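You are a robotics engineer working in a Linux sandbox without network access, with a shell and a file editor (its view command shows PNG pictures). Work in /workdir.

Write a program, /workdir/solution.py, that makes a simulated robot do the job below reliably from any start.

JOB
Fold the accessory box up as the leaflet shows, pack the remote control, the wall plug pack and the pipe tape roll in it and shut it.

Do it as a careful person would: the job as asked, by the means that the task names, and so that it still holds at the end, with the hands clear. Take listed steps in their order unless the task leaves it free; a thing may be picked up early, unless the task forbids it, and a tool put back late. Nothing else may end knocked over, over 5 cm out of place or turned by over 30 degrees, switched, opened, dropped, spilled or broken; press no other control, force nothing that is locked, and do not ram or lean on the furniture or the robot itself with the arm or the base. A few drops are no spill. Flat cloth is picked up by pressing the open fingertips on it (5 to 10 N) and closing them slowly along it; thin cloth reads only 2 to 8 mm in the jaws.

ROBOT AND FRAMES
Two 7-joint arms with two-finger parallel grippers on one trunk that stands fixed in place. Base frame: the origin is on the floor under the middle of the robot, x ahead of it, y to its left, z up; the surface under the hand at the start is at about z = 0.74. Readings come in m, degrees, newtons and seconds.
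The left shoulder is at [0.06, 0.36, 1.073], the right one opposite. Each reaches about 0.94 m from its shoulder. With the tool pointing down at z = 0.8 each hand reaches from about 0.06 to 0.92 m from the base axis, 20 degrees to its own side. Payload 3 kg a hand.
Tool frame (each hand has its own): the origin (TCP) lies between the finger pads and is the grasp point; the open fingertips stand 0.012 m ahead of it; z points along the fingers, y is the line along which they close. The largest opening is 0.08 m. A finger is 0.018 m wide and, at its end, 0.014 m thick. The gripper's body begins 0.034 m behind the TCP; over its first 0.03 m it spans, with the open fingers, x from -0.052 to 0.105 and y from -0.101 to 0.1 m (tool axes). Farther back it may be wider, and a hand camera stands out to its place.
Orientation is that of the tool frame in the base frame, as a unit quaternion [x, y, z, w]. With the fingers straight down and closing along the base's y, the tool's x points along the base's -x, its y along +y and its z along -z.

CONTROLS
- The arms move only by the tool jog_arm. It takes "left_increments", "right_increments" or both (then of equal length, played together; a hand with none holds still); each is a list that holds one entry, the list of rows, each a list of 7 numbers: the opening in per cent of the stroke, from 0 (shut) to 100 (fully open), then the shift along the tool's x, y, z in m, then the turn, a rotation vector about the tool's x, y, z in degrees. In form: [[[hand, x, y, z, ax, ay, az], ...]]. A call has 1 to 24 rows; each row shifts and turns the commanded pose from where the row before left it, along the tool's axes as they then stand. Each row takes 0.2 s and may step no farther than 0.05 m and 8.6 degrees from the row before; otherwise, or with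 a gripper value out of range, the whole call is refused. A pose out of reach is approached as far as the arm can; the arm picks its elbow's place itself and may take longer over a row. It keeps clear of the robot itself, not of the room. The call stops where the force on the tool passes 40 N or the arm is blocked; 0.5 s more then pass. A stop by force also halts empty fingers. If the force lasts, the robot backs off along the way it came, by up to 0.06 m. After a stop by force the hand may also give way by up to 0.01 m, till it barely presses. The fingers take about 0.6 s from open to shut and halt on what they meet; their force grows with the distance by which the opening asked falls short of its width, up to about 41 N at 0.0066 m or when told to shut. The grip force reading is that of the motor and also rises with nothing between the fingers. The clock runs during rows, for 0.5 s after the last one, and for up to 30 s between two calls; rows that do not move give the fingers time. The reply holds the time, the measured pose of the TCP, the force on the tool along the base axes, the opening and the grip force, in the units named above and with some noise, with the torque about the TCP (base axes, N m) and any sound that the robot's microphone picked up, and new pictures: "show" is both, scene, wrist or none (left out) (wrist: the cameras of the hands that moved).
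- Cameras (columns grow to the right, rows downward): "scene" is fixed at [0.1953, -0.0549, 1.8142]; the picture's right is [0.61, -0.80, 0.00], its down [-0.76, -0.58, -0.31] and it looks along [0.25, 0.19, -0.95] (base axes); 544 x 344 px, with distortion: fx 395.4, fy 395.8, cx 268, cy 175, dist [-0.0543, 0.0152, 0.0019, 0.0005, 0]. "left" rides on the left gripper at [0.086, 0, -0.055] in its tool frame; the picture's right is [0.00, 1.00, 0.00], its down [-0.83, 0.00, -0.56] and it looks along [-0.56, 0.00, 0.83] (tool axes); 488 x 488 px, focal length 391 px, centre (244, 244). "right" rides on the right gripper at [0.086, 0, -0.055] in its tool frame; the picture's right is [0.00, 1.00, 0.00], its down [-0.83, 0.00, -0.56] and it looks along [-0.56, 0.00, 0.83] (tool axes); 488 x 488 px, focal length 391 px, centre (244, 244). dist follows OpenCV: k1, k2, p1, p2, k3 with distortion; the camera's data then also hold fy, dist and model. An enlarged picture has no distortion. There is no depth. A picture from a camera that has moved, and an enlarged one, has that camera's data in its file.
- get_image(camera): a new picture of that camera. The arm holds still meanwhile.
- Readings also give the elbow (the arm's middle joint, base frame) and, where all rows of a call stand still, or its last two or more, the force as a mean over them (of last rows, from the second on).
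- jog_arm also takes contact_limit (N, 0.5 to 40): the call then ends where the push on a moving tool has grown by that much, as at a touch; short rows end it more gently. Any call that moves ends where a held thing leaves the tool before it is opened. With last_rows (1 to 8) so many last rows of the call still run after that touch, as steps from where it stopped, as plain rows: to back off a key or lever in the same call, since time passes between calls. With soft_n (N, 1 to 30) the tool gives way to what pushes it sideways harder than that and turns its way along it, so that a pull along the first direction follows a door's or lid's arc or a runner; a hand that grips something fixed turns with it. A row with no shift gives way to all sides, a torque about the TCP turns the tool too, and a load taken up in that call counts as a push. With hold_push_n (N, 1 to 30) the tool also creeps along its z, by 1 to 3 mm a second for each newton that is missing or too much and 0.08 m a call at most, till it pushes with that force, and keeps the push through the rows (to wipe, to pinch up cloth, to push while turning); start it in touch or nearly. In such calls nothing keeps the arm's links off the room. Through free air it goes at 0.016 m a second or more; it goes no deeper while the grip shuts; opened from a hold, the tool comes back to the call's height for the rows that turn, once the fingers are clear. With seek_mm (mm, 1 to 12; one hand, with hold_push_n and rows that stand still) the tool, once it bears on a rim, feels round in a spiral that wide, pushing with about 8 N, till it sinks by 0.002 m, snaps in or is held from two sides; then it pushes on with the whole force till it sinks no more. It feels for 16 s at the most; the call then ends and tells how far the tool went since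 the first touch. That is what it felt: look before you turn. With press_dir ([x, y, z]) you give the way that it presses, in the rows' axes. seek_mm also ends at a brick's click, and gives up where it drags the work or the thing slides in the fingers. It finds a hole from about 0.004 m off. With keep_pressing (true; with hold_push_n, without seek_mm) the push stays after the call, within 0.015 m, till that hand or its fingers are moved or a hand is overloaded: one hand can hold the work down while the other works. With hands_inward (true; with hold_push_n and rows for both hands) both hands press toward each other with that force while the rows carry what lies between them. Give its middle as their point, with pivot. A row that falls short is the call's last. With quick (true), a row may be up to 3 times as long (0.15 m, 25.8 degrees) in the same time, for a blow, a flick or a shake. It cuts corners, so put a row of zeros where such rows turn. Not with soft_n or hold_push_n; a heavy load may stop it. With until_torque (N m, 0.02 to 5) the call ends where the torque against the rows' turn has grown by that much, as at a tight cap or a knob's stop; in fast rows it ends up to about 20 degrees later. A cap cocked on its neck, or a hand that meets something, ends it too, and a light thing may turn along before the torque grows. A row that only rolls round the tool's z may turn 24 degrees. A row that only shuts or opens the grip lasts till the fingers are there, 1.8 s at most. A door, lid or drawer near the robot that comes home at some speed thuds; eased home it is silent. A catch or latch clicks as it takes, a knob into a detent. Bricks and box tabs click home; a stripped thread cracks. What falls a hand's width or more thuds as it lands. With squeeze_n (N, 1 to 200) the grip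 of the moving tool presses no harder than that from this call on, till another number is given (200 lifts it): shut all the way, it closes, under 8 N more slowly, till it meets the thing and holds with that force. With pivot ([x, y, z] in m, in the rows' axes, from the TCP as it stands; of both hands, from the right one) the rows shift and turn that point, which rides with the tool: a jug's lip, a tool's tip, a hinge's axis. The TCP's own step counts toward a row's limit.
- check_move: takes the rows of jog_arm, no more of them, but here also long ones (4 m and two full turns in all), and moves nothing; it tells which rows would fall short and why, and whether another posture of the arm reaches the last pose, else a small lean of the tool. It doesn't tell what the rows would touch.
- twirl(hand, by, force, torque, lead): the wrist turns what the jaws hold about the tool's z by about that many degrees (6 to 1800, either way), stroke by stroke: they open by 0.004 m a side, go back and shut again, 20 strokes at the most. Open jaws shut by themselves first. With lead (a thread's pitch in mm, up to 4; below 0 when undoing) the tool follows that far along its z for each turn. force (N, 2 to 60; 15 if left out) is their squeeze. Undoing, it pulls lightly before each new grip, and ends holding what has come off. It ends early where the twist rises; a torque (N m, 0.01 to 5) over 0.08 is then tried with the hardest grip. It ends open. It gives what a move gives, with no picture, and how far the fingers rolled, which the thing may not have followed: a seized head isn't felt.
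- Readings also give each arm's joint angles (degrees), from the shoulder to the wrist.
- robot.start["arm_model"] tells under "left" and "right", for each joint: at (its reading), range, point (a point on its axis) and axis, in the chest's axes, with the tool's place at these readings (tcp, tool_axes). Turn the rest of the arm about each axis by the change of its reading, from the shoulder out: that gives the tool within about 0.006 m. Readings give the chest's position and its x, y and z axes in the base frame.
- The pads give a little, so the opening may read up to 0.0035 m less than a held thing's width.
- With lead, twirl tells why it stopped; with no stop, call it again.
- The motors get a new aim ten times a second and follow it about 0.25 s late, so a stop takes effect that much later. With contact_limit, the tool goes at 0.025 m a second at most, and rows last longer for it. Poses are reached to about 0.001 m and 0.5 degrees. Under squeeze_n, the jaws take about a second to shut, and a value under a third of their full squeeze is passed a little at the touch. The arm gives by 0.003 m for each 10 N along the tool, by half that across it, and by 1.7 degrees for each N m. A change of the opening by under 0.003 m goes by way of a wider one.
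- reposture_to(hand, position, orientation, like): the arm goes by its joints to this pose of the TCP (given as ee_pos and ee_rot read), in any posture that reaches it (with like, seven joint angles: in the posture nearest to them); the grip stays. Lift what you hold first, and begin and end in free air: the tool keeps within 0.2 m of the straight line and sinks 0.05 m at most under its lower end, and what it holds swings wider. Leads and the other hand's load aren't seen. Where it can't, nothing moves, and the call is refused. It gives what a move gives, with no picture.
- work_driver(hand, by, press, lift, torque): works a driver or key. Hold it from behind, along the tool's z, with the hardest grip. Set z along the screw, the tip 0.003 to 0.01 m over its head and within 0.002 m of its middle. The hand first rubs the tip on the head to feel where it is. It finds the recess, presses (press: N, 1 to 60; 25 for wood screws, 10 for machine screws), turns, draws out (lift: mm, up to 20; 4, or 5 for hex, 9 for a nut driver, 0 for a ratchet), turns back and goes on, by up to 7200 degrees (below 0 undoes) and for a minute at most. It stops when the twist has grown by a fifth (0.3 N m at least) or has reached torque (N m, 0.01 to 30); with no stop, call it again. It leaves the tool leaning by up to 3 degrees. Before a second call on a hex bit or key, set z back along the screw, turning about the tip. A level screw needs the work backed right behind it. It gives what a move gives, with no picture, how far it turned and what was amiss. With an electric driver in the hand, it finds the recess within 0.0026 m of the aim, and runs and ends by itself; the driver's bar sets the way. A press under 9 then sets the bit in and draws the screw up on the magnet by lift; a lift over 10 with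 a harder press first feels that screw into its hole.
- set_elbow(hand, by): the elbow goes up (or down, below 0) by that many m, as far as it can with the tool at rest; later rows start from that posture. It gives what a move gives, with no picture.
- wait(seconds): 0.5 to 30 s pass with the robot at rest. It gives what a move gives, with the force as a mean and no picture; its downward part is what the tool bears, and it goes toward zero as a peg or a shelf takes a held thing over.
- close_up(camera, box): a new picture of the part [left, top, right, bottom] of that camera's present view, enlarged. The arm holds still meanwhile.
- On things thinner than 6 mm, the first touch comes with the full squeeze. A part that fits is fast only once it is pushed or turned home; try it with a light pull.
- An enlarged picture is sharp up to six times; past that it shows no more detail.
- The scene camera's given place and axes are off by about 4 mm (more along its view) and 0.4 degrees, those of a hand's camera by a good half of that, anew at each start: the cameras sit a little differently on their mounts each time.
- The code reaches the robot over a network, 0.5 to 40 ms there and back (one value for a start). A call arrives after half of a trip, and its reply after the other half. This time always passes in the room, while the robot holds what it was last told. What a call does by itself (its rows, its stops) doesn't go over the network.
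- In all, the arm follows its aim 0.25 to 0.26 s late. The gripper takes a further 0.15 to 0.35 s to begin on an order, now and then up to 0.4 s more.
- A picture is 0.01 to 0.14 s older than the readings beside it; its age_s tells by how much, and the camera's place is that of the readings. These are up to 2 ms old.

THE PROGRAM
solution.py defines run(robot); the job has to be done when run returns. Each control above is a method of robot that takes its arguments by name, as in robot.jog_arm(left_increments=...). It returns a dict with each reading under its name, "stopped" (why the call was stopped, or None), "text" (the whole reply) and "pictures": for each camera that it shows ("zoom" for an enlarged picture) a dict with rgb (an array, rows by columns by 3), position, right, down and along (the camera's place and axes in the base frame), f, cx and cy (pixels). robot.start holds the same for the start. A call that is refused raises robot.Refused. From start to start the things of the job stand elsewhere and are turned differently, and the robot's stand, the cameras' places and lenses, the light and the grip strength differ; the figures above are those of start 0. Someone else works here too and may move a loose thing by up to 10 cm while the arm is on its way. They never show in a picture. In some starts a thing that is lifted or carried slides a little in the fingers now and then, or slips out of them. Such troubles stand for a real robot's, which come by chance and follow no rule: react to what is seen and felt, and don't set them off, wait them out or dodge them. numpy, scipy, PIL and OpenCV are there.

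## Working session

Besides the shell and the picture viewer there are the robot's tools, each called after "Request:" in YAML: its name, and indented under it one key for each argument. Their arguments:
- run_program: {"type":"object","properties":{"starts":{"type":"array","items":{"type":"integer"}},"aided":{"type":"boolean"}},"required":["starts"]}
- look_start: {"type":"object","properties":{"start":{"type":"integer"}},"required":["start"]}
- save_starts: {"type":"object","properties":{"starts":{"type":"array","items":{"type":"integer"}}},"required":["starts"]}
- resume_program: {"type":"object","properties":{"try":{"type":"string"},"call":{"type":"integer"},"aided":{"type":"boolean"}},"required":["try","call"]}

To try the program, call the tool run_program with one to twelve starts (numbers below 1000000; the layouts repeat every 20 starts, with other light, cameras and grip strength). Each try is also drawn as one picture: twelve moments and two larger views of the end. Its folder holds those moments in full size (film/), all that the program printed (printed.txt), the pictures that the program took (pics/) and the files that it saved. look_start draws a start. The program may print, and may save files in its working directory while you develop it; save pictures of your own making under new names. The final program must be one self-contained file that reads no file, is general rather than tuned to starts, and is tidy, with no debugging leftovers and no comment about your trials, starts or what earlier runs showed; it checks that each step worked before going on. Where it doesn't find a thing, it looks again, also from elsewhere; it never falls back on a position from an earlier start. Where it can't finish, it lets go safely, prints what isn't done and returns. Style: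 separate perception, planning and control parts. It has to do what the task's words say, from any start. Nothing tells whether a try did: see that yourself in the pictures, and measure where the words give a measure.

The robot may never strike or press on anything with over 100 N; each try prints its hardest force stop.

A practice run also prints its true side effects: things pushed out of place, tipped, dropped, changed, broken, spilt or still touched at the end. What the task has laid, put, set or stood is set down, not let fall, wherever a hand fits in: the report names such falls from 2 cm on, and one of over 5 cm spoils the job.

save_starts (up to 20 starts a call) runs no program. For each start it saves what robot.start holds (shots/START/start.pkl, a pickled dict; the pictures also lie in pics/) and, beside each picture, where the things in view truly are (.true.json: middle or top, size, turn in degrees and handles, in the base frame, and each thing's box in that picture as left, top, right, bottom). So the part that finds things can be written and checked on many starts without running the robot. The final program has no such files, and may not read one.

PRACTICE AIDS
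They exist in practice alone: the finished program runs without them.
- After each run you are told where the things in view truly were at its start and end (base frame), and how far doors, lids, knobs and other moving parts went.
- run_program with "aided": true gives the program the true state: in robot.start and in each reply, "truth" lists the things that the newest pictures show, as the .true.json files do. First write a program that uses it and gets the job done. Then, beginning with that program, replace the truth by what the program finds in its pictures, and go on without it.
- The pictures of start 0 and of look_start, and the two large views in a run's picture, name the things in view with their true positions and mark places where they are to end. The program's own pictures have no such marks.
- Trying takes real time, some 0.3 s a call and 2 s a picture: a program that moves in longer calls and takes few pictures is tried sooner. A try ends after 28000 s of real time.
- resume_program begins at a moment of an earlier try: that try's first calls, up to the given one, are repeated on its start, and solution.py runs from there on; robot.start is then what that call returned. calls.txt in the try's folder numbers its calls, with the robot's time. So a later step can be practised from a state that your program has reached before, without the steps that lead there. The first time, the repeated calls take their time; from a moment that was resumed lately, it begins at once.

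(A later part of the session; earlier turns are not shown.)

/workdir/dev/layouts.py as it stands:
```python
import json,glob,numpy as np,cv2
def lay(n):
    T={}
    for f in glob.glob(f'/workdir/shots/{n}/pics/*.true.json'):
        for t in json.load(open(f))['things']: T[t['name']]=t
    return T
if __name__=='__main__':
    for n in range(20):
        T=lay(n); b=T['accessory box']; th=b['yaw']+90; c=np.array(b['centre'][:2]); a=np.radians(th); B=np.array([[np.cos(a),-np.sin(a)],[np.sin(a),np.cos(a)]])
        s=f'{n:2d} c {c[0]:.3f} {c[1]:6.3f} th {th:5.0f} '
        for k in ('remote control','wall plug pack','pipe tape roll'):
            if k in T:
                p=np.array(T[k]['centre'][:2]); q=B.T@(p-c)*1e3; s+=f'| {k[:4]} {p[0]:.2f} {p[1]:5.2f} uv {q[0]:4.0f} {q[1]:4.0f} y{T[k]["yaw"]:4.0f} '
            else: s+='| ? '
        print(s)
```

```bash
cd /workdir/dev; ls; ls src; wc -l src/* *.py
```

```text
arms.py
e1.py
e10.py
e11.py
e12.py
e13.py
e14.py
e15.py
e16.py
e17.py
e2.py
e3.py
e4.py
e5.py
e6.py
e7.py
e8.py
e9.py
fake.py
kin.py
last.sh
layouts.py
lib0.py
mk.sh
mont.py
rect.py
src
t.py
x.py
10_geometry.py
20_truth.py
40_control.py
50_fold.py
   92 src/10_geometry.py
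   43 src/20_truth.py
  124 src/40_control.py
  165 src/50_fold.py
   39 arms.py
   23 e1.py
   26 e10.py
   25 e11.py
   20 e12.py
   35 e13.py
   24 e14.py
   50 e15.py
   14 e16.py
   24 e17.py
   22 e2.py
   24 e3.py
   24 e4.py
   26 e5.py
    9 e6.py
   21 e7.py
   22 e8.py
   26 e9.py
  199 fake.py
   36 kin.py
   15 layouts.py
   87 lib0.py
   18 mont.py
   10 rect.py
   11 t.py
   37 x.py
 1291 total
```

```bash
cd /workdir/dev; cat src/10_geometry.py src/20_truth.py src/40_control.py
```

```text
"""Folds a roll-end mailer box from its blank, packs three accessories in it and shuts it.

Plans are written in the box frame, in millimetres and degrees: the origin lies on the table under the
middle of the box's base, u runs toward the lid, v to the left and w up.
"""
from collections import namedtuple

import cv2
import numpy as np
from scipy.optimize import least_squares
from scipy.spatial.transform import Rotation

# ======================================================================================================
# Geometry
# ======================================================================================================

LEFT, RIGHT = 1, -1
HAND = {LEFT: 'left', RIGHT: 'right'}
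TIP_AHEAD = 0.012

HALF_DEPTH = 61.5
HALF_WIDTH = 103.3
WALL = 62.0
MID_CARD = 1.5
SPRING_BACK = 31.0

Pose = namedtuple('Pose', 'position axes opening')


class Failed(Exception):
    """A step could not be done."""


def vec(*values):
    return np.array(values, float)


def turn(axis, degrees):
    return Rotation.from_euler(axis, degrees, degrees=True).as_matrix()


def sin(degrees):
    return np.sin(np.radians(degrees))


def cos(degrees):
    return np.cos(np.radians(degrees))


def wrap(degrees, period=360.0):
    return (degrees + period / 2) % period - period / 2


def steps(first, last, step):
    """Evenly spaced values after first, up to and including last."""
    count = max(1, int(np.ceil(abs(last - first) / step)))
    return np.linspace(first, last, count + 1)[1:]


def attitude(side, spin=0.0, out=0.0, away=0.0, swing=0.0):
    """Tool axes of a hand that points down with its camera toward the robot, then is turned.

    spin rolls the camera toward the hand's own side, out leans the wrist to that side, away leans it away
    from the robot, and swing turns the leaning hand about the vertical in the same sense as spin.
    """
    return (turn('z', -side * swing) @ turn('y', away) @ turn('x', -side * out) @ turn('z', -side * spin)
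            @ np.diag([-1.0, 1.0, -1.0]))


class Frame:
    """A level frame on the table."""

    def __init__(self, origin, yaw):
        self.origin = np.array(origin, float)
        self.yaw = float(yaw)
        self.axes = turn('z', yaw)

    def to_world(self, points):
        return self.origin + np.asarray(points, float) @ self.axes.T / 1000

    def to_local(self, points):
        return (np.asarray(points, float) - self.origin) @ self.axes * 1000

    def shifted(self, u=0.0, v=0.0, w=0.0, yaw=0.0):
        return Frame(self.to_world((u, v, w)), self.yaw + yaw)

    def pose(self, tip, axes, opening=None):
        """The tool pose that has the middle between the fingertips at tip; opening is in mm."""
        axes = self.axes @ axes
        return Pose(self.to_world(tip) - TIP_AHEAD * axes[:, 2], axes, opening)


class Eyes:
    """DEV stub: answers from the aided truth."""

    def __init__(self, arms):
        self.arms = arms
        self.known = {}
        self.table = 0.74

    def things(self):
        t = self.arms.reply.get('truth') or []
        if isinstance(t, dict):
            t = t.get('things', t)
        now = {x['name'].replace('accessory box ', ''): x for x in t}
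        self.known.update(now)
        return now

    def box(self):
        T = self.things()
        b = self.known['accessory box']
        yaw = b['yaw'] + 90
        for name, extra in (('left outer wall', 0), ('right outer wall', 180), ('back wall', 90), ('front wall', -90)):
            if name in T:
                yaw = np.degrees(np.arctan2(T[name]['axis'][1], T[name]['axis'][0])) + extra
                break
        return Frame([*b['centre'][:2], self.table], wrap(yaw))

    def angle(self, name):
        self.things()
        return self.known[name]['now']

    def log(self, tag, frame, *sides):
        T = self.things()
        short = lambda k: ''.join(w[0] for w in k.split())
        b = T.get('accessory box')
        text = f"{self.arms.reply['time']:6.1f} {tag}"
        if b:
            text += ' box ' + str(np.round(frame.to_local(b['centre'])).astype(int).tolist()) + f" y{wrap(self.box().yaw - frame.yaw):.1f}" + (f" t{b['tilt']}" if b['tilt'] else '')
        text += ' ' + ' '.join(f"{short(k)}={v['now']:.0f}" for k, v in sorted(T.items()) if 'now' in v and abs(v['now']) > 1.5)
        for s in sides:
            text += f" | {HAND[s][0]} {np.round(self.arms.tip(s, frame), 1).tolist()} F{np.round(self.arms.force(s, frame)).astype(int).tolist()} o{self.arms.width(s):.1f}"
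        print(text)


# ======================================================================================================
# Control
# ======================================================================================================

ROW_TIME = 0.2
ROWS_PER_CALL = 24
FULL_OPENING = 80.0
YIELD = 0.45            # mm that a hand gives for each newton
FAST, STEADY, SLOW, CREEP = 220.0, 80.0, 25.0, 4.5


class Stopped(Failed):
    """A move ended before its last pose."""


class Arms:
    """Moves both hands through absolute poses and keeps the newest readings."""

    def __init__(self, robot):
        self.robot = robot
        self.reply = robot.start
        self.aim = {}
        self.clicked = False
        for side in HAND:
            self.aim[side] = self.measured(side)

    def measured(self, side):
        name = HAND[side]
        return Pose(np.array(self.reply[name + '_ee_pos']),
                    Rotation.from_quat(self.reply[name + '_ee_rot']).as_matrix(), self.width(side))

    def width(self, side):
        return 1000 * self.reply[HAND[side] + '_gripper_width']

    def force(self, side, frame):
        """The force on the tool along the frame's axes."""
        return np.array(self.reply[HAND[side] + '_ft_force']) @ frame.axes

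    def tip(self, side, frame):
        pose = self.measured(side)
        return frame.to_local(pose.position + TIP_AHEAD * pose.axes[:, 2])

    def aimed_tip(self, side, frame):
        pose = self.aim[side]
        return frame.to_local(pose.position + TIP_AHEAD * pose.axes[:, 2])

    def move(self, paths, speed=FAST, turn_rate=42.0, **options):
        """Plays the paths (a pose or a list of poses for each side) together; speed is in mm/s."""
        paths = {side: [path] if isinstance(path, Pose) else list(path) for side, path in paths.items()}
        track = self._interpolate(paths, speed * ROW_TIME / 1000, turn_rate * ROW_TIME)
        for first in range(0, len(track), ROWS_PER_CALL):
            rows = {side: [] for side in paths}
            for poses in track[first:first + ROWS_PER_CALL]:
                for side, pose in poses.items():
                    rows[side].append(self._row(self.aim[side], pose))
                    self.aim[side] = pose
            self._take(self.robot.jog_arm(**{HAND[side] + '_increments': [rows[side]] for side in rows}, **options))
            self._check(paths)

    def shift(self, side, frame, by, speed=SLOW, **options):
        aim = self.aim[side]
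        self.move({side: aim._replace(position=aim.position + frame.axes @ np.asarray(by, float) / 1000)},
                  speed, **options)

    def jaws(self, side, opening, rows=3, **options):
        self.move({side: [self.aim[side]._replace(opening=opening)] * rows}, **options)

    def settle(self, side, frame, tip, speed=SLOW):
        """Takes out what a free hand's fingertips are off the given place."""
        self.shift(side, frame, np.asarray(tip, float) - self.tip(side, frame), speed)

    def reposture(self, side, pose, like):
        self._take(self.robot.reposture_to(hand=HAND[side], position=pose.position.tolist(), like=list(like),
                                           orientation=Rotation.from_matrix(pose.axes).as_quat().tolist()))
        self.aim[side] = pose._replace(opening=self.aim[side].opening)
        self._check([side])

    def rest(self, seconds=0.5):
        self._take(self.robot.wait(seconds=seconds))

    def _take(self, reply):
        self.reply = reply
        self.clicked = self.clicked or 'click' in reply['text']

    def _check(self, sides):
        """Raises Stopped where the call was stopped or a hand is farther off than its load explains."""
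        if self.reply['stopped']:
            for side in HAND:
                self.aim[side] = self.measured(side)._replace(opening=self.aim[side].opening)
            raise Stopped(self.reply['stopped'])
        for side in sides:
            now, aim = self.measured(side), self.aim[side]
            load = np.linalg.norm(self.reply[HAND[side] + '_ft_force'])
            off = 1000 * np.linalg.norm(now.position - aim.position)
            askew = np.degrees(Rotation.from_matrix(now.axes.T @ aim.axes).magnitude())
            if off > 4.0 + 0.7 * load or askew > 4.0:
                self.aim[side] = now._replace(opening=aim.opening)
                raise Stopped(f'the {HAND[side]} hand fell short by {off:.0f} mm and {askew:.0f} degrees')

    def _interpolate(self, paths, stride, swing):
        last = {side: self.aim[side] for side in paths}
        track = []
        for index in range(max(map(len, paths.values()))):
            goals = {side: path[min(index, len(path) - 1)] for side, path in paths.items()}
            turns = {side: Rotation.from_matrix(last[side].axes.T @ goal.axes).as_rotvec()
                     for side, goal in goals.items()}
            length = max(max(np.linalg.norm(goal.position - last[side].position) / stride,
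                             np.degrees(np.linalg.norm(turns[side])) / swing) for side, goal in goals.items())
            count = max(1, int(np.ceil(length - 1e-6)))
            for share in np.arange(1, count + 1) / count:
                track.append({side: Pose(last[side].position + share * (goal.position - last[side].position),
                                         last[side].axes @ Rotation.from_rotvec(share * turns[side]).as_matrix(),
                                         last[side].opening if goal.opening is None else goal.opening)
                              for side, goal in goals.items()})
            last = track[-1]
        return track

    @staticmethod
    def _row(before, after):
        shift = before.axes.T @ (after.position - before.position)
        swing = Rotation.from_matrix(before.axes.T @ after.axes).as_rotvec(degrees=True)
        return [float(np.clip(100 * after.opening / FULL_OPENING, 0, 100)), *shift.tolist(), *swing.tolist()]
```

```bash
cd /workdir/dev; cat src/50_fold.py; cat mk.sh; cat t.py; cat /tmp/c.py
```

```text
# ======================================================================================================
# The job
# ======================================================================================================

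def upright_posture(spin):
    return [20, 15, 10, 135, -5, 30, 40 - spin]


class Job:
    def __init__(self, robot):
        self.arms = Arms(robot)
        self.eyes = Eyes(self.arms)
        self.box = None

    def tag(self, name):
        if type(self.arms.robot).__name__ == 'Fake':
            self.arms.robot.tag = name

    def log(self, tag, *sides):
        self.eyes.log(tag, self.box, *sides)

    def standby(self, side, spin=0.0, opening=None):
        return Frame((0.47, 0, self.eyes.table), 0).pose((0, side * 340, 260), attitude(side, spin), opening)

    def bear(self, side, wanted, along=(1, 1, 1), within=2.5):
        """Shifts a hand that is in touch till the force on it is the wanted one."""
        for _ in range(6):
            missing = (np.asarray(wanted, float) - self.arms.force(side, self.box)) * along
            if np.linalg.norm(missing) < within:
                return
            self.arms.shift(side, self.box, np.clip(-0.9 * YIELD * missing, -8, 8), speed=10)
        raise Failed(f'the {HAND[side]} hand finds no hold')

    def pin(self, side, wanted):
        """Sets fingertips that hover 3 mm over the card down on it and loads them."""
        self.arms.shift(side, self.box, (0, 0, -4.5), CREEP)
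        self.bear(side, wanted)

    # -- front wall ------------------------------------------------------------------------------------

    def lift_front_wall(self, side):
        arms, other, v = self.arms, -side, side * 30.0
        box = self.box
        lifting = attitude(side, away=2)
        pinning = attitude(other, spin=-90, out=40, swing=45)
        self.tag('lift')
        arms.reposture(other, box.pose((40, other * 150, 200), pinning), [15, 20, 10, 120, 40, 60, 90])
        arms.move({side: box.pose((-138, v, 60), lifting, 0), other: box.pose((48, v, 60), pinning, 0)})
        arms.move({side: box.pose((-138, v, 5), lifting), other: box.pose((48, v, 12), pinning)}, STEADY)
        arms.settle(side, box, (-136, v, 2.0), 10)
        arms.settle(side, box, (-130.5, v, 1.0), CREEP)
        self.log('at edge', side, other)
        self.pin(other, (7, 0, 25))
        self.log('pinned', side, other)
        for _ in range(8):
            push = -arms.force(side, box)[0]
            if push > 16:
                break
            arms.shift(side, box, (np.clip((17 - push) * YIELD, 0.3, 2 if push < 3 else 4), 0, 0), 2 if push < 3 else 5)
        self.log('loaded', side, other)
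        self.box = box = box.shifted(u=arms.tip(side, box)[0] + HALF_DEPTH + WALL + 9)

        def edge(angle):
            return vec(-WALL * cos(angle) - sin(angle), 0, WALL * sin(angle) - cos(angle))
        reached = 0
        for angle in (8, 14, 20, 28, 37, 46, 54):
            inward = vec(cos(reached), 0, -sin(reached))
            push = -arms.force(side, box) @ inward
            arms.shift(side, box, edge(angle) - edge(reached) + inward * np.clip((17 - push) * 0.4, -2, 2), 10)
            reached = angle
            self.log(f'arc {angle}', side, other)
            if -arms.force(side, box)[0] < 1.5:
                raise Failed('the front wall slipped off the finger')
        arms.move({side: [box.pose((-138, v, 50), lifting), box.pose((-138, v, 10), lifting)]}, 50)
        self.log('backed', side, other)

        def pushing(angle):
            if angle <= 75:
                return box.pose((-HALF_DEPTH - WALL * cos(angle) - 10.5, v, WALL * sin(angle) - 14), lifting)
            axes = attitude(side, out=np.interp(angle, (75, 110), (0, 14)), away=np.interp(angle, (75, 120), (0, -8)))
            return box.pose((-HALF_DEPTH - 48 * cos(angle) - 10.5, v + side * np.interp(angle, (95, 120), (0, 12)),
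                             MID_CARD + 48 * sin(angle) + np.interp(angle, (75, 110), (0, 4))), axes)
        arms.move({side: [pushing(a) for a in steps(20, 120, 5)]}, 35)
        arms.rest(3.5)
        self.log('pushed', side, other)
        arms.move({side: [pushing(100), box.pose((-112, v, 50), lifting)]}, 50)
        arms.shift(other, box, arms.force(other, box) * YIELD + (0, 0, 3), 15)
        arms.move({side: box.pose((-120, side * 60, 130), lifting), other: box.pose((60, other * 120, 160), pinning)})
        self.log('front up')

    def holding(self, side, v, lean=0.0, out=0.0, crease=(-HALF_DEPTH, MID_CARD), reach=26.0, opening=None):
        """The pose of a hand that has the front wall in its jaws, the wall leaning away from the robot."""
        tip = (crease[0] + reach * sin(lean), v, crease[1] + reach * cos(lean))
        return self.box.pose(tip, attitude(side, spin=90, out=out, away=lean), opening)

    def grip_front_wall(self, side, v, angle):
        arms, box = self.arms, self.box
        self.tag('grip')
        slant = -HALF_DEPTH - 45 * cos(angle)
        gap = 3 + 34 * abs(cos(angle))
        axes = attitude(side, spin=90)
        arms.move({side: box.pose((slant, v, 110), axes, gap + 30)})
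        arms.move({side: box.pose((slant, v, 27.5), axes)}, STEADY)
        arms.jaws(side, gap + 3, rows=2)
        arms.move({side: [box.pose((slant + (-HALF_DEPTH - slant) * k, v, 27.5), axes, gap * (1 - k))
                          for k in (0.25, 0.5, 0.75, 1, 1, 1)]})
        self.log('gripped', side)

    # -- back wall -------------------------------------------------------------------------------------

    def fold_back_wall(self, side, v, final=142.0):
        arms, box, other = self.arms, self.box, -side
        pinning = attitude(other, spin=180, away=20, out=12)
        self.tag('back pin')
        arms.reposture(other, box.pose((150, other * 160, 200), pinning), upright_posture(180))
        arms.move({other: [box.pose((114, other * 80, 60), pinning, 0)]})
        arms.move({other: [box.pose((114, other * 80, 11.5), pinning)]}, STEADY)
        self.pin(other, (0, 0, 16))
        self.log('pinned', side, other)

        def swung(angle, lean, short=0.0):
            radius = 2 * HALF_DEPTH - short
            return self.holding(side, v, lean, crease=(HALF_DEPTH - radius * cos(angle), MID_CARD + radius * sin(angle)))
        self.tag('back swing')
        arms.move({side: [swung(a, 0) for a in steps(0, 50, 5)]}, 60)
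        self.log('50', side, other)
        arms.move({side: [swung(a, max(0, a - 90), np.interp(a, (70, 100), (0, 5))) for a in steps(50, 100, 5)]}, 60)
        self.log('100', side, other)
        arms.shift(other, box, arms.force(other, box) * YIELD + (0, 0, 3), 15)
        self.log('unpinned', side, other)
        arms.move({other: [box.pose((150, other * 80, 40), pinning), box.pose((200, other * 200, 120), pinning),
                           box.pose((200, other * 330, 200), pinning)]})
        self.tag('back over')
        arms.move({side: [swung(a, a - 90, np.interp(a, (112, final), (5, 2))) for a in steps(100, final, 4)]}, 40)
        arms.rest(4)
        self.log('over', side)
        arms.move({side: [swung(a, np.interp(a, (0, 50, final), (0, 0, final - 90)), 0) for a in steps(final, 0, 6)]}, STEADY)
        self.log('returned', side)

    def overfold_front_wall(self, side, v, lean=31.0):
        arms = self.arms
        self.tag('front over')
        arms.move({side: [self.holding(side, v, a) for a in steps(0, 24, 4)]})
        self.log('24', side)
        arms.move({side: [self.holding(side, v, a) for a in steps(24, lean, 2)]})
        arms.rest(3)
        self.log('over', side)
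        arms.move({side: [self.holding(side, v, a) for a in steps(lean, 0, 8)]})
        self.log('back', side)
        arms.jaws(side, 70)
        self.log('released', side)


def run(robot):
    job = Job(robot)
    job.box = job.eyes.box()
    side = RIGHT
    job.lift_front_wall(side)
    job.arms.reposture(-side, job.standby(-side), upright_posture(0))
    job.arms.reposture(side, job.box.pose((-80, side * 100, 150), attitude(side, spin=90)), upright_posture(90))
    job.arms.jaws(side, 50, rows=1, show='both')
    job.box = job.eyes.box()
    job.grip_front_wall(side, side * 78, job.eyes.angle('front wall'))
    job.fold_back_wall(side, side * 78)
    job.overfold_front_wall(side, side * 78)
#!/bin/bash
cd /workdir; cat dev/src/10_geometry.py dev/src/20_truth.py dev/src/40_control.py dev/src/50_fold.py $1 > solution.py
import sys,time,traceback,os; sys.path.insert(0,'/workdir/dev')
from fake import *
def load(extra=''):
    g={'__name__':'sol'}; exec(compile(''.join(open('/workdir/dev/src/'+f).read() for f in ('10_geometry.py','20_truth.py','40_control.py','50_fold.py'))+extra,'sol','exec'),g); return g
def go(r,fn):
    t=time.time()
    try: fn(r)
    except Exception as e: print('EXC',repr(e),[x.name for x in traceback.extract_tb(e.__traceback__)][-4:],traceback.extract_tb(e.__traceback__)[-1].lineno)
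    r.report(); print('real',round(time.time()-t))
if __name__=='__main__':
    g=load(); r=Fake(int(sys.argv[1])); go(r,g['run']); r.film(n=16)
import sys; sys.path.insert(0,'/workdir/dev')
from t import *
g=load()
r=Fake(1,items=False,mu=.55); go(r,g['run'])
```

```bash
cd /workdir/dev; cat fake.py
```

```text
"""Offline stand-in for the robot: two compliant floating hands, creased card, kinematic arms for clearance checks."""
import numpy as np, mujoco, pickle, cv2, copy
from scipy.spatial.transform import Rotation as Rot
from scipy.spatial import ConvexHull
from arms import Arm,gap,CN
from layouts import lay
H=('left','right'); TZ=0.74
def rect(u0,u1,v0,v1): return [(u0,v0),(u1,v0),(u1,v1),(u0,v1)]
PAN={}  # name: parent, hinge point, axis, polygon, crease length
PAN['base']=(None,(0,0),None,rect(-61.5,61.5,-103.3,103.3),0)
PAN['front wall']=('base',(-61.5,0),(0,1,0),rect(-123.5,-61.5,-100.5,100.5),200)
PAN['back wall']=('base',(61.5,0),(0,-1,0),rect(61.5,124,-100.5,100.5),200)
PAN['lid']=('back wall',(124,0),(0,-1,0),rect(124,244.5,-92.5,92.5),185)
PAN['tuck flap']=('lid',(244.3,0),(0,-1,0),[(244.5,-87),(283,-87),(296,-80),(301,-66),(301,66),(296,80),(283,87),(244.5,87)],174)
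for n,s in (('left',1),('right',-1)):
    m=lambda P,k=1:[(k*u,s*v) for u,v in P]
    ear=[(64.5,100.5),(122,100.5),(120,132),(106,157),(67,157),(64.5,154)]
    PAN[n+' front ear']=('front wall',(-90,s*100.3),(s,0,0),m(ear,-1),57)
    PAN[n+' back ear']=('back wall',(90,s*100.3),(s,0,0),m(ear),57)
    PAN[n+' outer wall']=('base',(0,s*103.3),(s,0,0),m(rect(-62.5,62.5,103.3,166.5)),123)
    PAN[n+' wall top']=(n+' outer wall',(0,s*166.5),(s,0,0),m(rect(-58.5,58.5,166.5,172.5)),117)
    PAN[n+' inner wall']=(n+' wall top',(0,s*172.5),(s,0,0),m(rect(-57.5,57.5,172.5,233.5)),117)
    PAN[n+' lid wing']=('lid',(180,s*92.5),(s,0,0),m([(128,92.5),(140,118),(158,135),(178,146),(219,146),(238,92.5)]),110)
ITEMS={'remote control':(.044,.135,.018,.09),'wall plug pack':(.07,.045,.022,.05),'pipe tape roll':(.05,.05,.025,.03)}
def f(a): return ' '.join('%.5f'%x for x in a)
def build(c,th,items,edge,mu):
    meshes=[]
    def body(n,o):
        par,hp,ax,poly,L=PAN[n]; P=(np.array(poly)-hp)/1e3; pos=(np.array(hp)-o)/1e3
        if len(P)==4: g=f'<geom name="{n}" class="card" type="box" pos="{f(P.mean(0))} 0" size="{f(np.ptp(P,axis=0)/2)} .0014"/>'
        else:
            meshes.append(f'<mesh name="{n}" vertex="{" ".join(f([x,y,z]) for x,y in P for z in (-.0014,.0014))}"/>'); g=f'<geom name="{n}" class="card" type="mesh" mesh="{n}"/>'
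        kids=''.join(body(k,np.array(hp)) for k,v in PAN.items() if v[0]==n)
        if par is None: return f'<body name="base" pos="{c[0]} {c[1]} {TZ+.0014}" euler="0 0 {th}"><freejoint name="base"/>{g}{kids}</body>'
        return f'<body name="{n}" pos="{f(pos)} 0"><joint name="{n}" axis="{f(ax)}" stiffness="{1.15*L/200}" damping="{.01*L/200}" armature="2e-5"/>{g}{kids}</body>'
    B=body('base',np.zeros(2)); hands='';act='';eq=''
    for h in H:
        fg=''
        for k,s in (('a',1),('b',-1)):
            fg+=f'<body name="{h}{k}" gravcomp="1"><joint name="{h}{k}" type="slide" axis="0 {s} 0" range="0 .04" damping="60" armature=".3"/><geom name="{h} tip {k}" class="hand" pos="0 {s*.007} .003" size=".009 .007 .009"/><geom name="{h} finger {k}" class="hand" pos="0 {s*.0135} -.02" size=".009 .0125 .014"/></body>'
            act+=f'<position name="{h}{k}" joint="{h}{k}" kp="12000" forcerange="-41 41"/>'
        eq+=f'<joint joint1="{h}a" joint2="{h}b" solref=".005 1"/>'
        hands+=f'''<body name="{h}" gravcomp="1"><inertial pos="0 0 0" mass="1.5" diaginertia=".02 .02 .02"/>'''+''.join(f'<joint name="{h}{i}" type="slide" axis="{f(np.eye(3)[i])}" stiffness="2200" damping="110"/>' for i in range(3))+f'''<joint name="{h}r" type="ball" stiffness="34" damping="1.6"/>
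        <geom name="{h} body" class="hand" pos="0 0 -.067" size=".021 .101 .033"/><geom name="{h} block" class="hand" pos="-.035 0 -.063" size=".017 .016 .02"/>
        <geom name="{h} camera" class="hand" pos=".086 0 -.058" size=".016 .014 .016"/><geom name="{h} stalk" class="hand" pos=".05 0 -.07" size=".03 .006 .006"/>
        <geom name="{h} wrist" class="hand" type="cylinder" pos="0 0 -.17" size=".046 .07"/>{fg}</body>'''
    it=''
    for n,(p,yaw) in items.items():
        a,b,z,m=ITEMS[n]; g=f'type="cylinder" size="{a/2} {z/2}"' if 'roll' in n else f'type="box" size="{a/2} {b/2} {z/2}"'
        it+=f'<body name="{n}" pos="{p[0]} {p[1]} {TZ+z/2}" euler="0 0 {yaw}"><freejoint name="{n}"/><geom name="{n}" {g} mass="{m}" condim="4"/></body>'
    return f'''<mujoco><option timestep="0.002" integrator="implicitfast" cone="elliptic" impratio="40" tolerance="1e-6" noslip_iterations="0"/>
    <default><geom friction="{mu} .002 .0001" solref=".005 1" solimp=".97 .995 .0005"/><default class="card"><geom density="160"/></default><default class="hand"><geom type="box" mass=".02" condim="4"/></default></default>
    <asset>{''.join(meshes)}</asset><worldbody><geom name="table" type="box" pos="{edge+.35} 0 {TZ-.02}" size=".35 .65 .02"/><geom name="plate" type="box" pos="0 0 {TZ-.02}" size=".165 .5 .02"/>
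    <geom name="leaflet" type="box" pos="{edge+.49+.15*.423} 0 {TZ+.15*.906}" euler="0 25 0" size=".002 .215 .15"/>{B}{hands}{it}</worldbody><equality>{eq}</equality><actuator>{act}</actuator></mujoco>'''
class Refused(Exception): pass
class Fake:
    Refused=Refused
    def __init__(s,n=1,mu=0.45,back=31.,pose=None,edge=None,items=True,folds=None):
        T=lay(n); b=T['accessory box']; c=b['centre']; th=b['yaw']+90; a=np.radians(th)
        s.edge=edge or c[0]-max(123.5*np.cos(a)+100*abs(np.sin(a)),106*np.cos(a)+157*abs(np.sin(a)),56*np.cos(a)+234*abs(np.sin(a)))/1e3-.015
        if pose: c,th=pose[:2],pose[2]
        s.items={k:(T[k]['centre'],T[k]['yaw']) for k in ITEMS} if items else {}
        s.m=m=mujoco.MjModel.from_xml_string(build(c,th,s.items,s.edge,mu)); s.d=d=mujoco.MjData(m); s.back=np.radians(back)
        S=pickle.load(open(f'/workdir/shots/{n}/start.pkl','rb')); s.S=S; s.arm={h:Arm(h) for h in H}; s.q={h:np.radians(S[h+'_joint angles']) for h in H}
        s.names=[k for k in PAN if k!='base']; s.qa=np.array([m.joint(k).qposadr[0] for k in s.names]); s.ji=np.array([m.joint(k).id for k in s.names])
        s.L=np.array([PAN[k][4]/200 for k in s.names]); s.worked=np.zeros(len(s.L)); s.lock=np.zeros(len(s.L),bool)
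        for k,v in (folds or {}).items():
            i=s.names.index(k); d.qpos[s.qa[i]]=m.qpos_spring[s.qa[i]]=np.radians(v); s.worked[i]=abs(np.radians(v))/.56
        s.cmd={};s.ha={};s.want={};s.aim={}
        for h in H:
            s.ha[h]=m.joint(h+'0').qposadr[0]; s.cmd[h]=(np.array(S[h+'_ee_pos']),Rot.from_quat(S[h+'_ee_rot'])); s.put(h); s.want[h]=s.aim[h]=.04
            for k in 'ab': d.joint(h+k).qpos=.04; d.actuator(h+k).ctrl=.04
        s.frames=[];s.calls=0;s.tag='';s.worst={};s.touch={};s.hardest=0; mujoco.mj_forward(m,d); s.start=s.reply(); s.start['arm_model']=S['arm_model']; s.start['pictures']=S['pictures']
    def put(s,h,q=None):
        p,R=s.cmd[h]; a=s.ha[h]; s.d.qpos[a:a+7]=s.m.qpos_spring[a:a+7]=np.r_[p,np.roll(R.as_quat(),1)]
    def pose(s,h): a=s.ha[h]; return s.d.qpos[a:a+3].copy(),Rot.from_quat(np.roll(s.d.qpos[a+3:a+7],-1))
    def force(s,h):
        mujoco.mj_rnePostConstraint(s.m,s.d); return sum(s.d.body(h+k).cfrc_ext[3:] for k in ('','a','b')).copy()
    def tick(s,poses):
        m,d=s.m,s.d
        for h,(p,qw) in poses.items(): m.qpos_spring[s.ha[h]:s.ha[h]+7]=np.r_[p,qw]
        for h in H:
            s.aim[h]+=np.clip(s.want[h]-s.aim[h],-.0007,.0007)
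            for k in 'ab': d.actuator(h+k).ctrl=s.aim[h]
        mujoco.mj_step(m,d,5)
        q=d.qpos[s.qa]; q0=m.qpos_spring[s.qa]; s.worked=np.maximum(s.worked,np.abs(q)); A=np.degrees(s.worked)
        y=np.radians(np.interp(A,(15,41,57,92,180),(15,26.4,32,46,90))); q0=np.clip(q0,q-y,q+y)
        q0=q0+(np.clip(q0,q-.87*y,q+.87*y)-q0)*.004
        m.qpos_spring[s.qa]=np.where(s.lock,np.pi/2,q0); m.jnt_stiffness[s.ji]=np.where(s.lock,3,np.interp(A,(15,40,92),(.30,.24,.20))*s.L/y)
    def watch(s):
        m,d=s.m,s.d
        for n in H:
            i=[s.names.index(n+k) for k in (' outer wall',' wall top',' inner wall')]; a=np.degrees(d.qpos[s.qa[i]])
            if a[0]>84 and a.sum()>267.5 and not s.lock[i[0]]: s.lock[i]=True; s.sound='click'
            a,b=sorted((m.geom(c.geom1).name,m.geom(c.geom2).name))
            hand=lambda n:n.split()[-1] in('body','block','camera','stalk','wrist')
            fing=lambda n:n.split()[-1] in 'ab'
            if hand(a) or hand(b) or (fing(a) and fing(b) and a[0]!=b[0]) or 'leaflet' in (a,b) and 'table' not in (a,b): s.touch.setdefault((s.tag,a,b),round(d.time,1))
    def arms(s):
        w=s.worst.setdefault(s.tag,{'gap':(9,),'lim':(99,),'low':(9,),'side':0,'miss':0}); C={}
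        for h in H:
            p,R=s.cmd[h]; k=s.arm[h]; s.q[h],ok=k.ik(p,R.as_matrix(),s.q[h],margin=0.01); q=s.q[h]; C[h]=k.capsules(q); w['miss']+=not ok
            mg=np.degrees(np.minimum(q-k.lim[:,0],k.lim[:,1]-q)); w['lim']=min(w['lim'],(round(float(mg.min())),h[0]+str(mg.argmin()+1)))
            w['low']=min(w['low'],min((round(float(min(a[2],b[2])-r-TZ),3),h[0]+CN[i]) for i,(a,b,r) in enumerate(C[h]) if 2<i<10)); w['side']=max(w['side'],round(float(max(max(abs(a[1]),abs(b[1]))+r for a,b,r in C[h])),2))
        g=gap(C['left'],C['right']); w['gap']=min(w['gap'],(round(float(g[0]),3),g[1],g[2]))
    def rest(s,t):
        for i in range(int(t*100)): s.tick({})
        s.watch()
    def jog_arm(s,left_increments=None,right_increments=None,show=None,contact_limit=None,squeeze_n=None,quick=False,**kw):
        rows={h:r[0] for h,r in (('left',left_increments),('right',right_increments)) if r is not None}; n={len(r) for r in rows.values()}; assert len(n)==1; n=n.pop(); assert 1<=n<=24
        for h,R in rows.items():
            for r in R: assert 0<=r[0]<=100 and np.linalg.norm(r[1:4])<=.05001 and (np.linalg.norm(r[4:])<=8.601 or abs(r[6])<=24 and np.hypot(r[4],r[5])<1e-3),r
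            if squeeze_n:
                for k in 'ab': s.m.actuator(h+k).forcerange=[-min(41,squeeze_n),41]
        stopped=None; F0={h:s.force(h) for h in rows}; s.sound=None
        for i in range(n):
            T=20
            if contact_limit: T=max(T,int(max(np.linalg.norm(rows[h][i][1:4]) for h in rows)/.025*100))
            path={}
            for h in rows:
                r=rows[h][i]; p,R=s.cmd[h]; t=np.arange(1,T+1)[:,None]/T; s.want[h]=r[0]*.0004 if r[0]>0 else -.004
                path[h]=(p+t*R.apply(r[1:4]),R*Rot.from_rotvec(t*np.radians(r[4:])))
            Q={h:np.roll(path[h][1].as_quat(),1,axis=1) for h in rows}
            for j in range(T):
                s.tick({h:(path[h][0][j],Q[h][j]) for h in rows})
                if j%4==3:
                    for h in H:
                        F=s.force(h); s.hardest=max(s.hardest,np.linalg.norm(F))
                        if np.linalg.norm(F)>40: stopped=f'force on the {h} tool passed its limit'
                        if contact_limit and h in rows and np.linalg.norm(F-F0[h])>contact_limit: stopped='touch'
                    if stopped: break
            for h in rows: s.cmd[h]=(path[h][0][j],path[h][1][j])
            s.watch(); s.arms()
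            if stopped:
                for h in H: s.cmd[h]=s.pose(h); s.m.qpos_spring[s.ha[h]:s.ha[h]+7]=s.d.qpos[s.ha[h]:s.ha[h]+7]
                break
            if i%3==2: s.snap()
        s.rest(.5); return s.reply(stopped,show)
    def reposture_to(s,hand,position,orientation,like=None):
        k=s.arm[hand]; R=Rot.from_quat(orientation); q,ok=k.ik(np.array(position),R.as_matrix(),np.radians(like) if like is not None else s.q[hand],n=200)
        if not ok: raise Refused('no posture')
        q0=s.q[hand].copy(); N=max(5,int(np.abs(q-q0).max()/.12))
        for i in range(1,N+1):
            s.q[hand]=q0+(q-q0)*i/N; p1,R1=k.fk(s.q[hand])[:2]; R1=Rot.from_matrix(R1); p0,R0=s.cmd[hand]; rv=(R0.inv()*R1).as_rotvec()
            for j in range(1,16): s.tick({hand:(p0+(p1-p0)*j/15,np.roll((R0*Rot.from_rotvec(rv*j/15)).as_quat(),1))})
            s.cmd[hand]=(p1,R1); s.watch(); s.arms()
        s.cmd[hand]=(np.array(position),R); s.rest(.5); return s.reply()
    def wait(s,seconds): s.rest(seconds); return s.reply()
    def snap(s): s.frames.append((s.d.time,s.tag,s.d.qpos.copy(),dict(s.q)))
    def truth(s):
        b=s.d.body('base'); R=b.xmat.reshape(3,3); T=[{'name':'accessory box','centre':list(b.xpos.round(4)),'yaw':round(np.degrees(np.arctan2(R[1,0],R[0,0]))-90,1),'tilt':round(np.degrees(np.arccos(min(1,R[2,2]))))}]
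        for k,a in zip(s.names,s.qa): T.append({'name':'accessory box '+k,'now':round(float(np.degrees(s.d.qpos[a])),1),'pivot':list(s.d.body(k).xpos),'axis':list(s.d.joint(k).xaxis)})
        for k in s.items:
            b=s.d.body(k); R=b.xmat.reshape(3,3); T.append({'name':k,'centre':list(b.xpos.round(4)),'yaw':round(np.degrees(np.arctan2(R[1,0],R[0,0])),1)})
        return T
    def reply(s,stopped=None,show=None):
        s.calls+=1; s.snap(); r={'stopped':stopped,'text':str(getattr(s,'sound','')),'time':round(s.d.time,1),'truth':s.truth(),'pictures':{}}
        if getattr(s,'sound',None): r['sound']=s.sound
        for h in H:
            p,R=s.pose(h); r[h+'_ee_pos']=list(p); r[h+'_ee_rot']=list(R.as_quat()); r[h+'_ft_force']=list(s.force(h).round(1)); r[h+'_moment']=[0,0,0]
            r[h+'_gripper_width']=round(float(s.d.joint(h+'a').qpos[0]+s.d.joint(h+'b').qpos[0]),4); r[h+'_grip_force']=abs(float(s.d.actuator(h+'a').force[0])); r[h+'_joint angles']=list(np.degrees(s.q[h]).round(1))
        return r
    def report(s):
        for t,w in s.worst.items(): print('%-22s'%t,w)
        for k,t in s.touch.items(): print('TOUCH',t,k)
        print('calls',s.calls,'time',round(s.d.time),'hardest',round(s.hardest))
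    def hulls(s):
        if not hasattr(s,'_h'):
            m=s.m; s._h={}
                z=m.geom_size[g]
                if m.geom_type[g]==6: V=np.array([[x,y,w] for x in(-1,1) for y in(-1,1) for w in(-1,1)])*z
                elif m.geom_type[g]==5: V=np.array([[z[0]*np.cos(a),z[0]*np.sin(a),w*z[1]] for a in np.arange(10)*np.pi/5 for w in(-1,1)])
                else: i=m.geom_dataid[g]; V=m.mesh_vert[m.mesh_vertadr[i]:m.mesh_vertadr[i]+m.mesh_vertnum[i]].astype(float)
                s._h[g]=(V,ConvexHull(V))
        return s._h
    def draw(s,fr,eye,size=(400,300),foc=520,arms=True):
        d=mujoco.MjData(s.m); d.qpos[:]=fr[2]; mujoco.mj_kinematics(s.m,d); at=d.body('base').xpos*[1,1,0]+[0.02,0,TZ+.07]; e=at+eye
        z=(at-e)/np.linalg.norm(at-e); x=np.cross(z,[0,0,1]); x/=np.linalg.norm(x); C=np.array([x,np.cross(z,x),z]); W,Hh=size
        img=np.full((Hh,W,3),235,np.uint8); zb=np.full((Hh,W),9.,np.float32); X,Y=np.meshgrid((np.arange(W)-W/2)/foc,(np.arange(Hh)-Hh/2)/foc)
        for g,(V,hull) in s.hulls().items():
            n=s.m.geom(g).name; R=C@d.geom_xmat[g].reshape(3,3); t=C@(d.geom_xpos[g]-e); P=V@R.T+t
            if n in('table','plate'): continue
            uv=(P[:,:2]/P[:,2:]*foc+[W/2,Hh/2]); col=np.array((110,160,200) if n in PAN else (255,255,255) if n=='leaflet' else (80,200,80) if n in ITEMS else (220,120,90) if n[0]=='l' else (90,90,230))
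            for tri,eq in zip(hull.simplices,hull.equations):
                nn=R@eq[:3]; dd=nn@P[tri[0]]
                if dd>=0: continue
                q=uv[tri]; x0,y0=np.maximum(q.min(0).astype(int)-1,0); x1,y1=np.minimum(q.max(0).astype(int)+2,[W,Hh])
                if x1<=x0 or y1<=y0: continue
                mk=np.zeros((y1-y0,x1-x0),np.uint8); cv2.fillConvexPoly(mk,np.round((q-[x0,y0])*16).astype(np.int32),1,shift=4); sl=np.s_[y0:y1,x0:x1]
                zz=np.clip(dd/(nn[0]*X[sl]+nn[1]*Y[sl]+nn[2]),P[tri,2].min(),P[tri,2].max()); ok=(mk>0)&(zz<zb[sl]); zb[sl][ok]=zz[ok]; img[sl][ok]=col*(.62+.38*(C.T@nn)@[-.35,.35,.87])
        cv2.putText(img,'%.1f %s'%fr[:2],(3,12),0,.4,(0,0,0)); return img
    def film(s,t0=0,t1=1e9,n=12,eye=(-.45,-.5,.35),out='/workdir/pics/m.png',cols=4,**kw):
        F=[x for x in s.frames if t0<=x[0]<=t1]; ts=np.array([x[0] for x in F]); I=[s.draw(F[np.abs(ts-t).argmin()],np.array(eye),**kw) for t in np.linspace(ts[0],ts[-1],n)]
        I+=[I[0]*0]*(-len(I)%cols); cv2.imwrite(out,np.vstack([np.hstack(I[i:i+cols]) for i in range(0,len(I),cols)]))
if __name__=='__main__':
    import sys,time
    g={}; exec(open('/workdir/dev/lib0.py').read()+open('/workdir/dev/e15.py').read(),g); r=Fake(1); t=time.time(); g['run'](r); r.report(); print(time.time()-t); r.film()
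```

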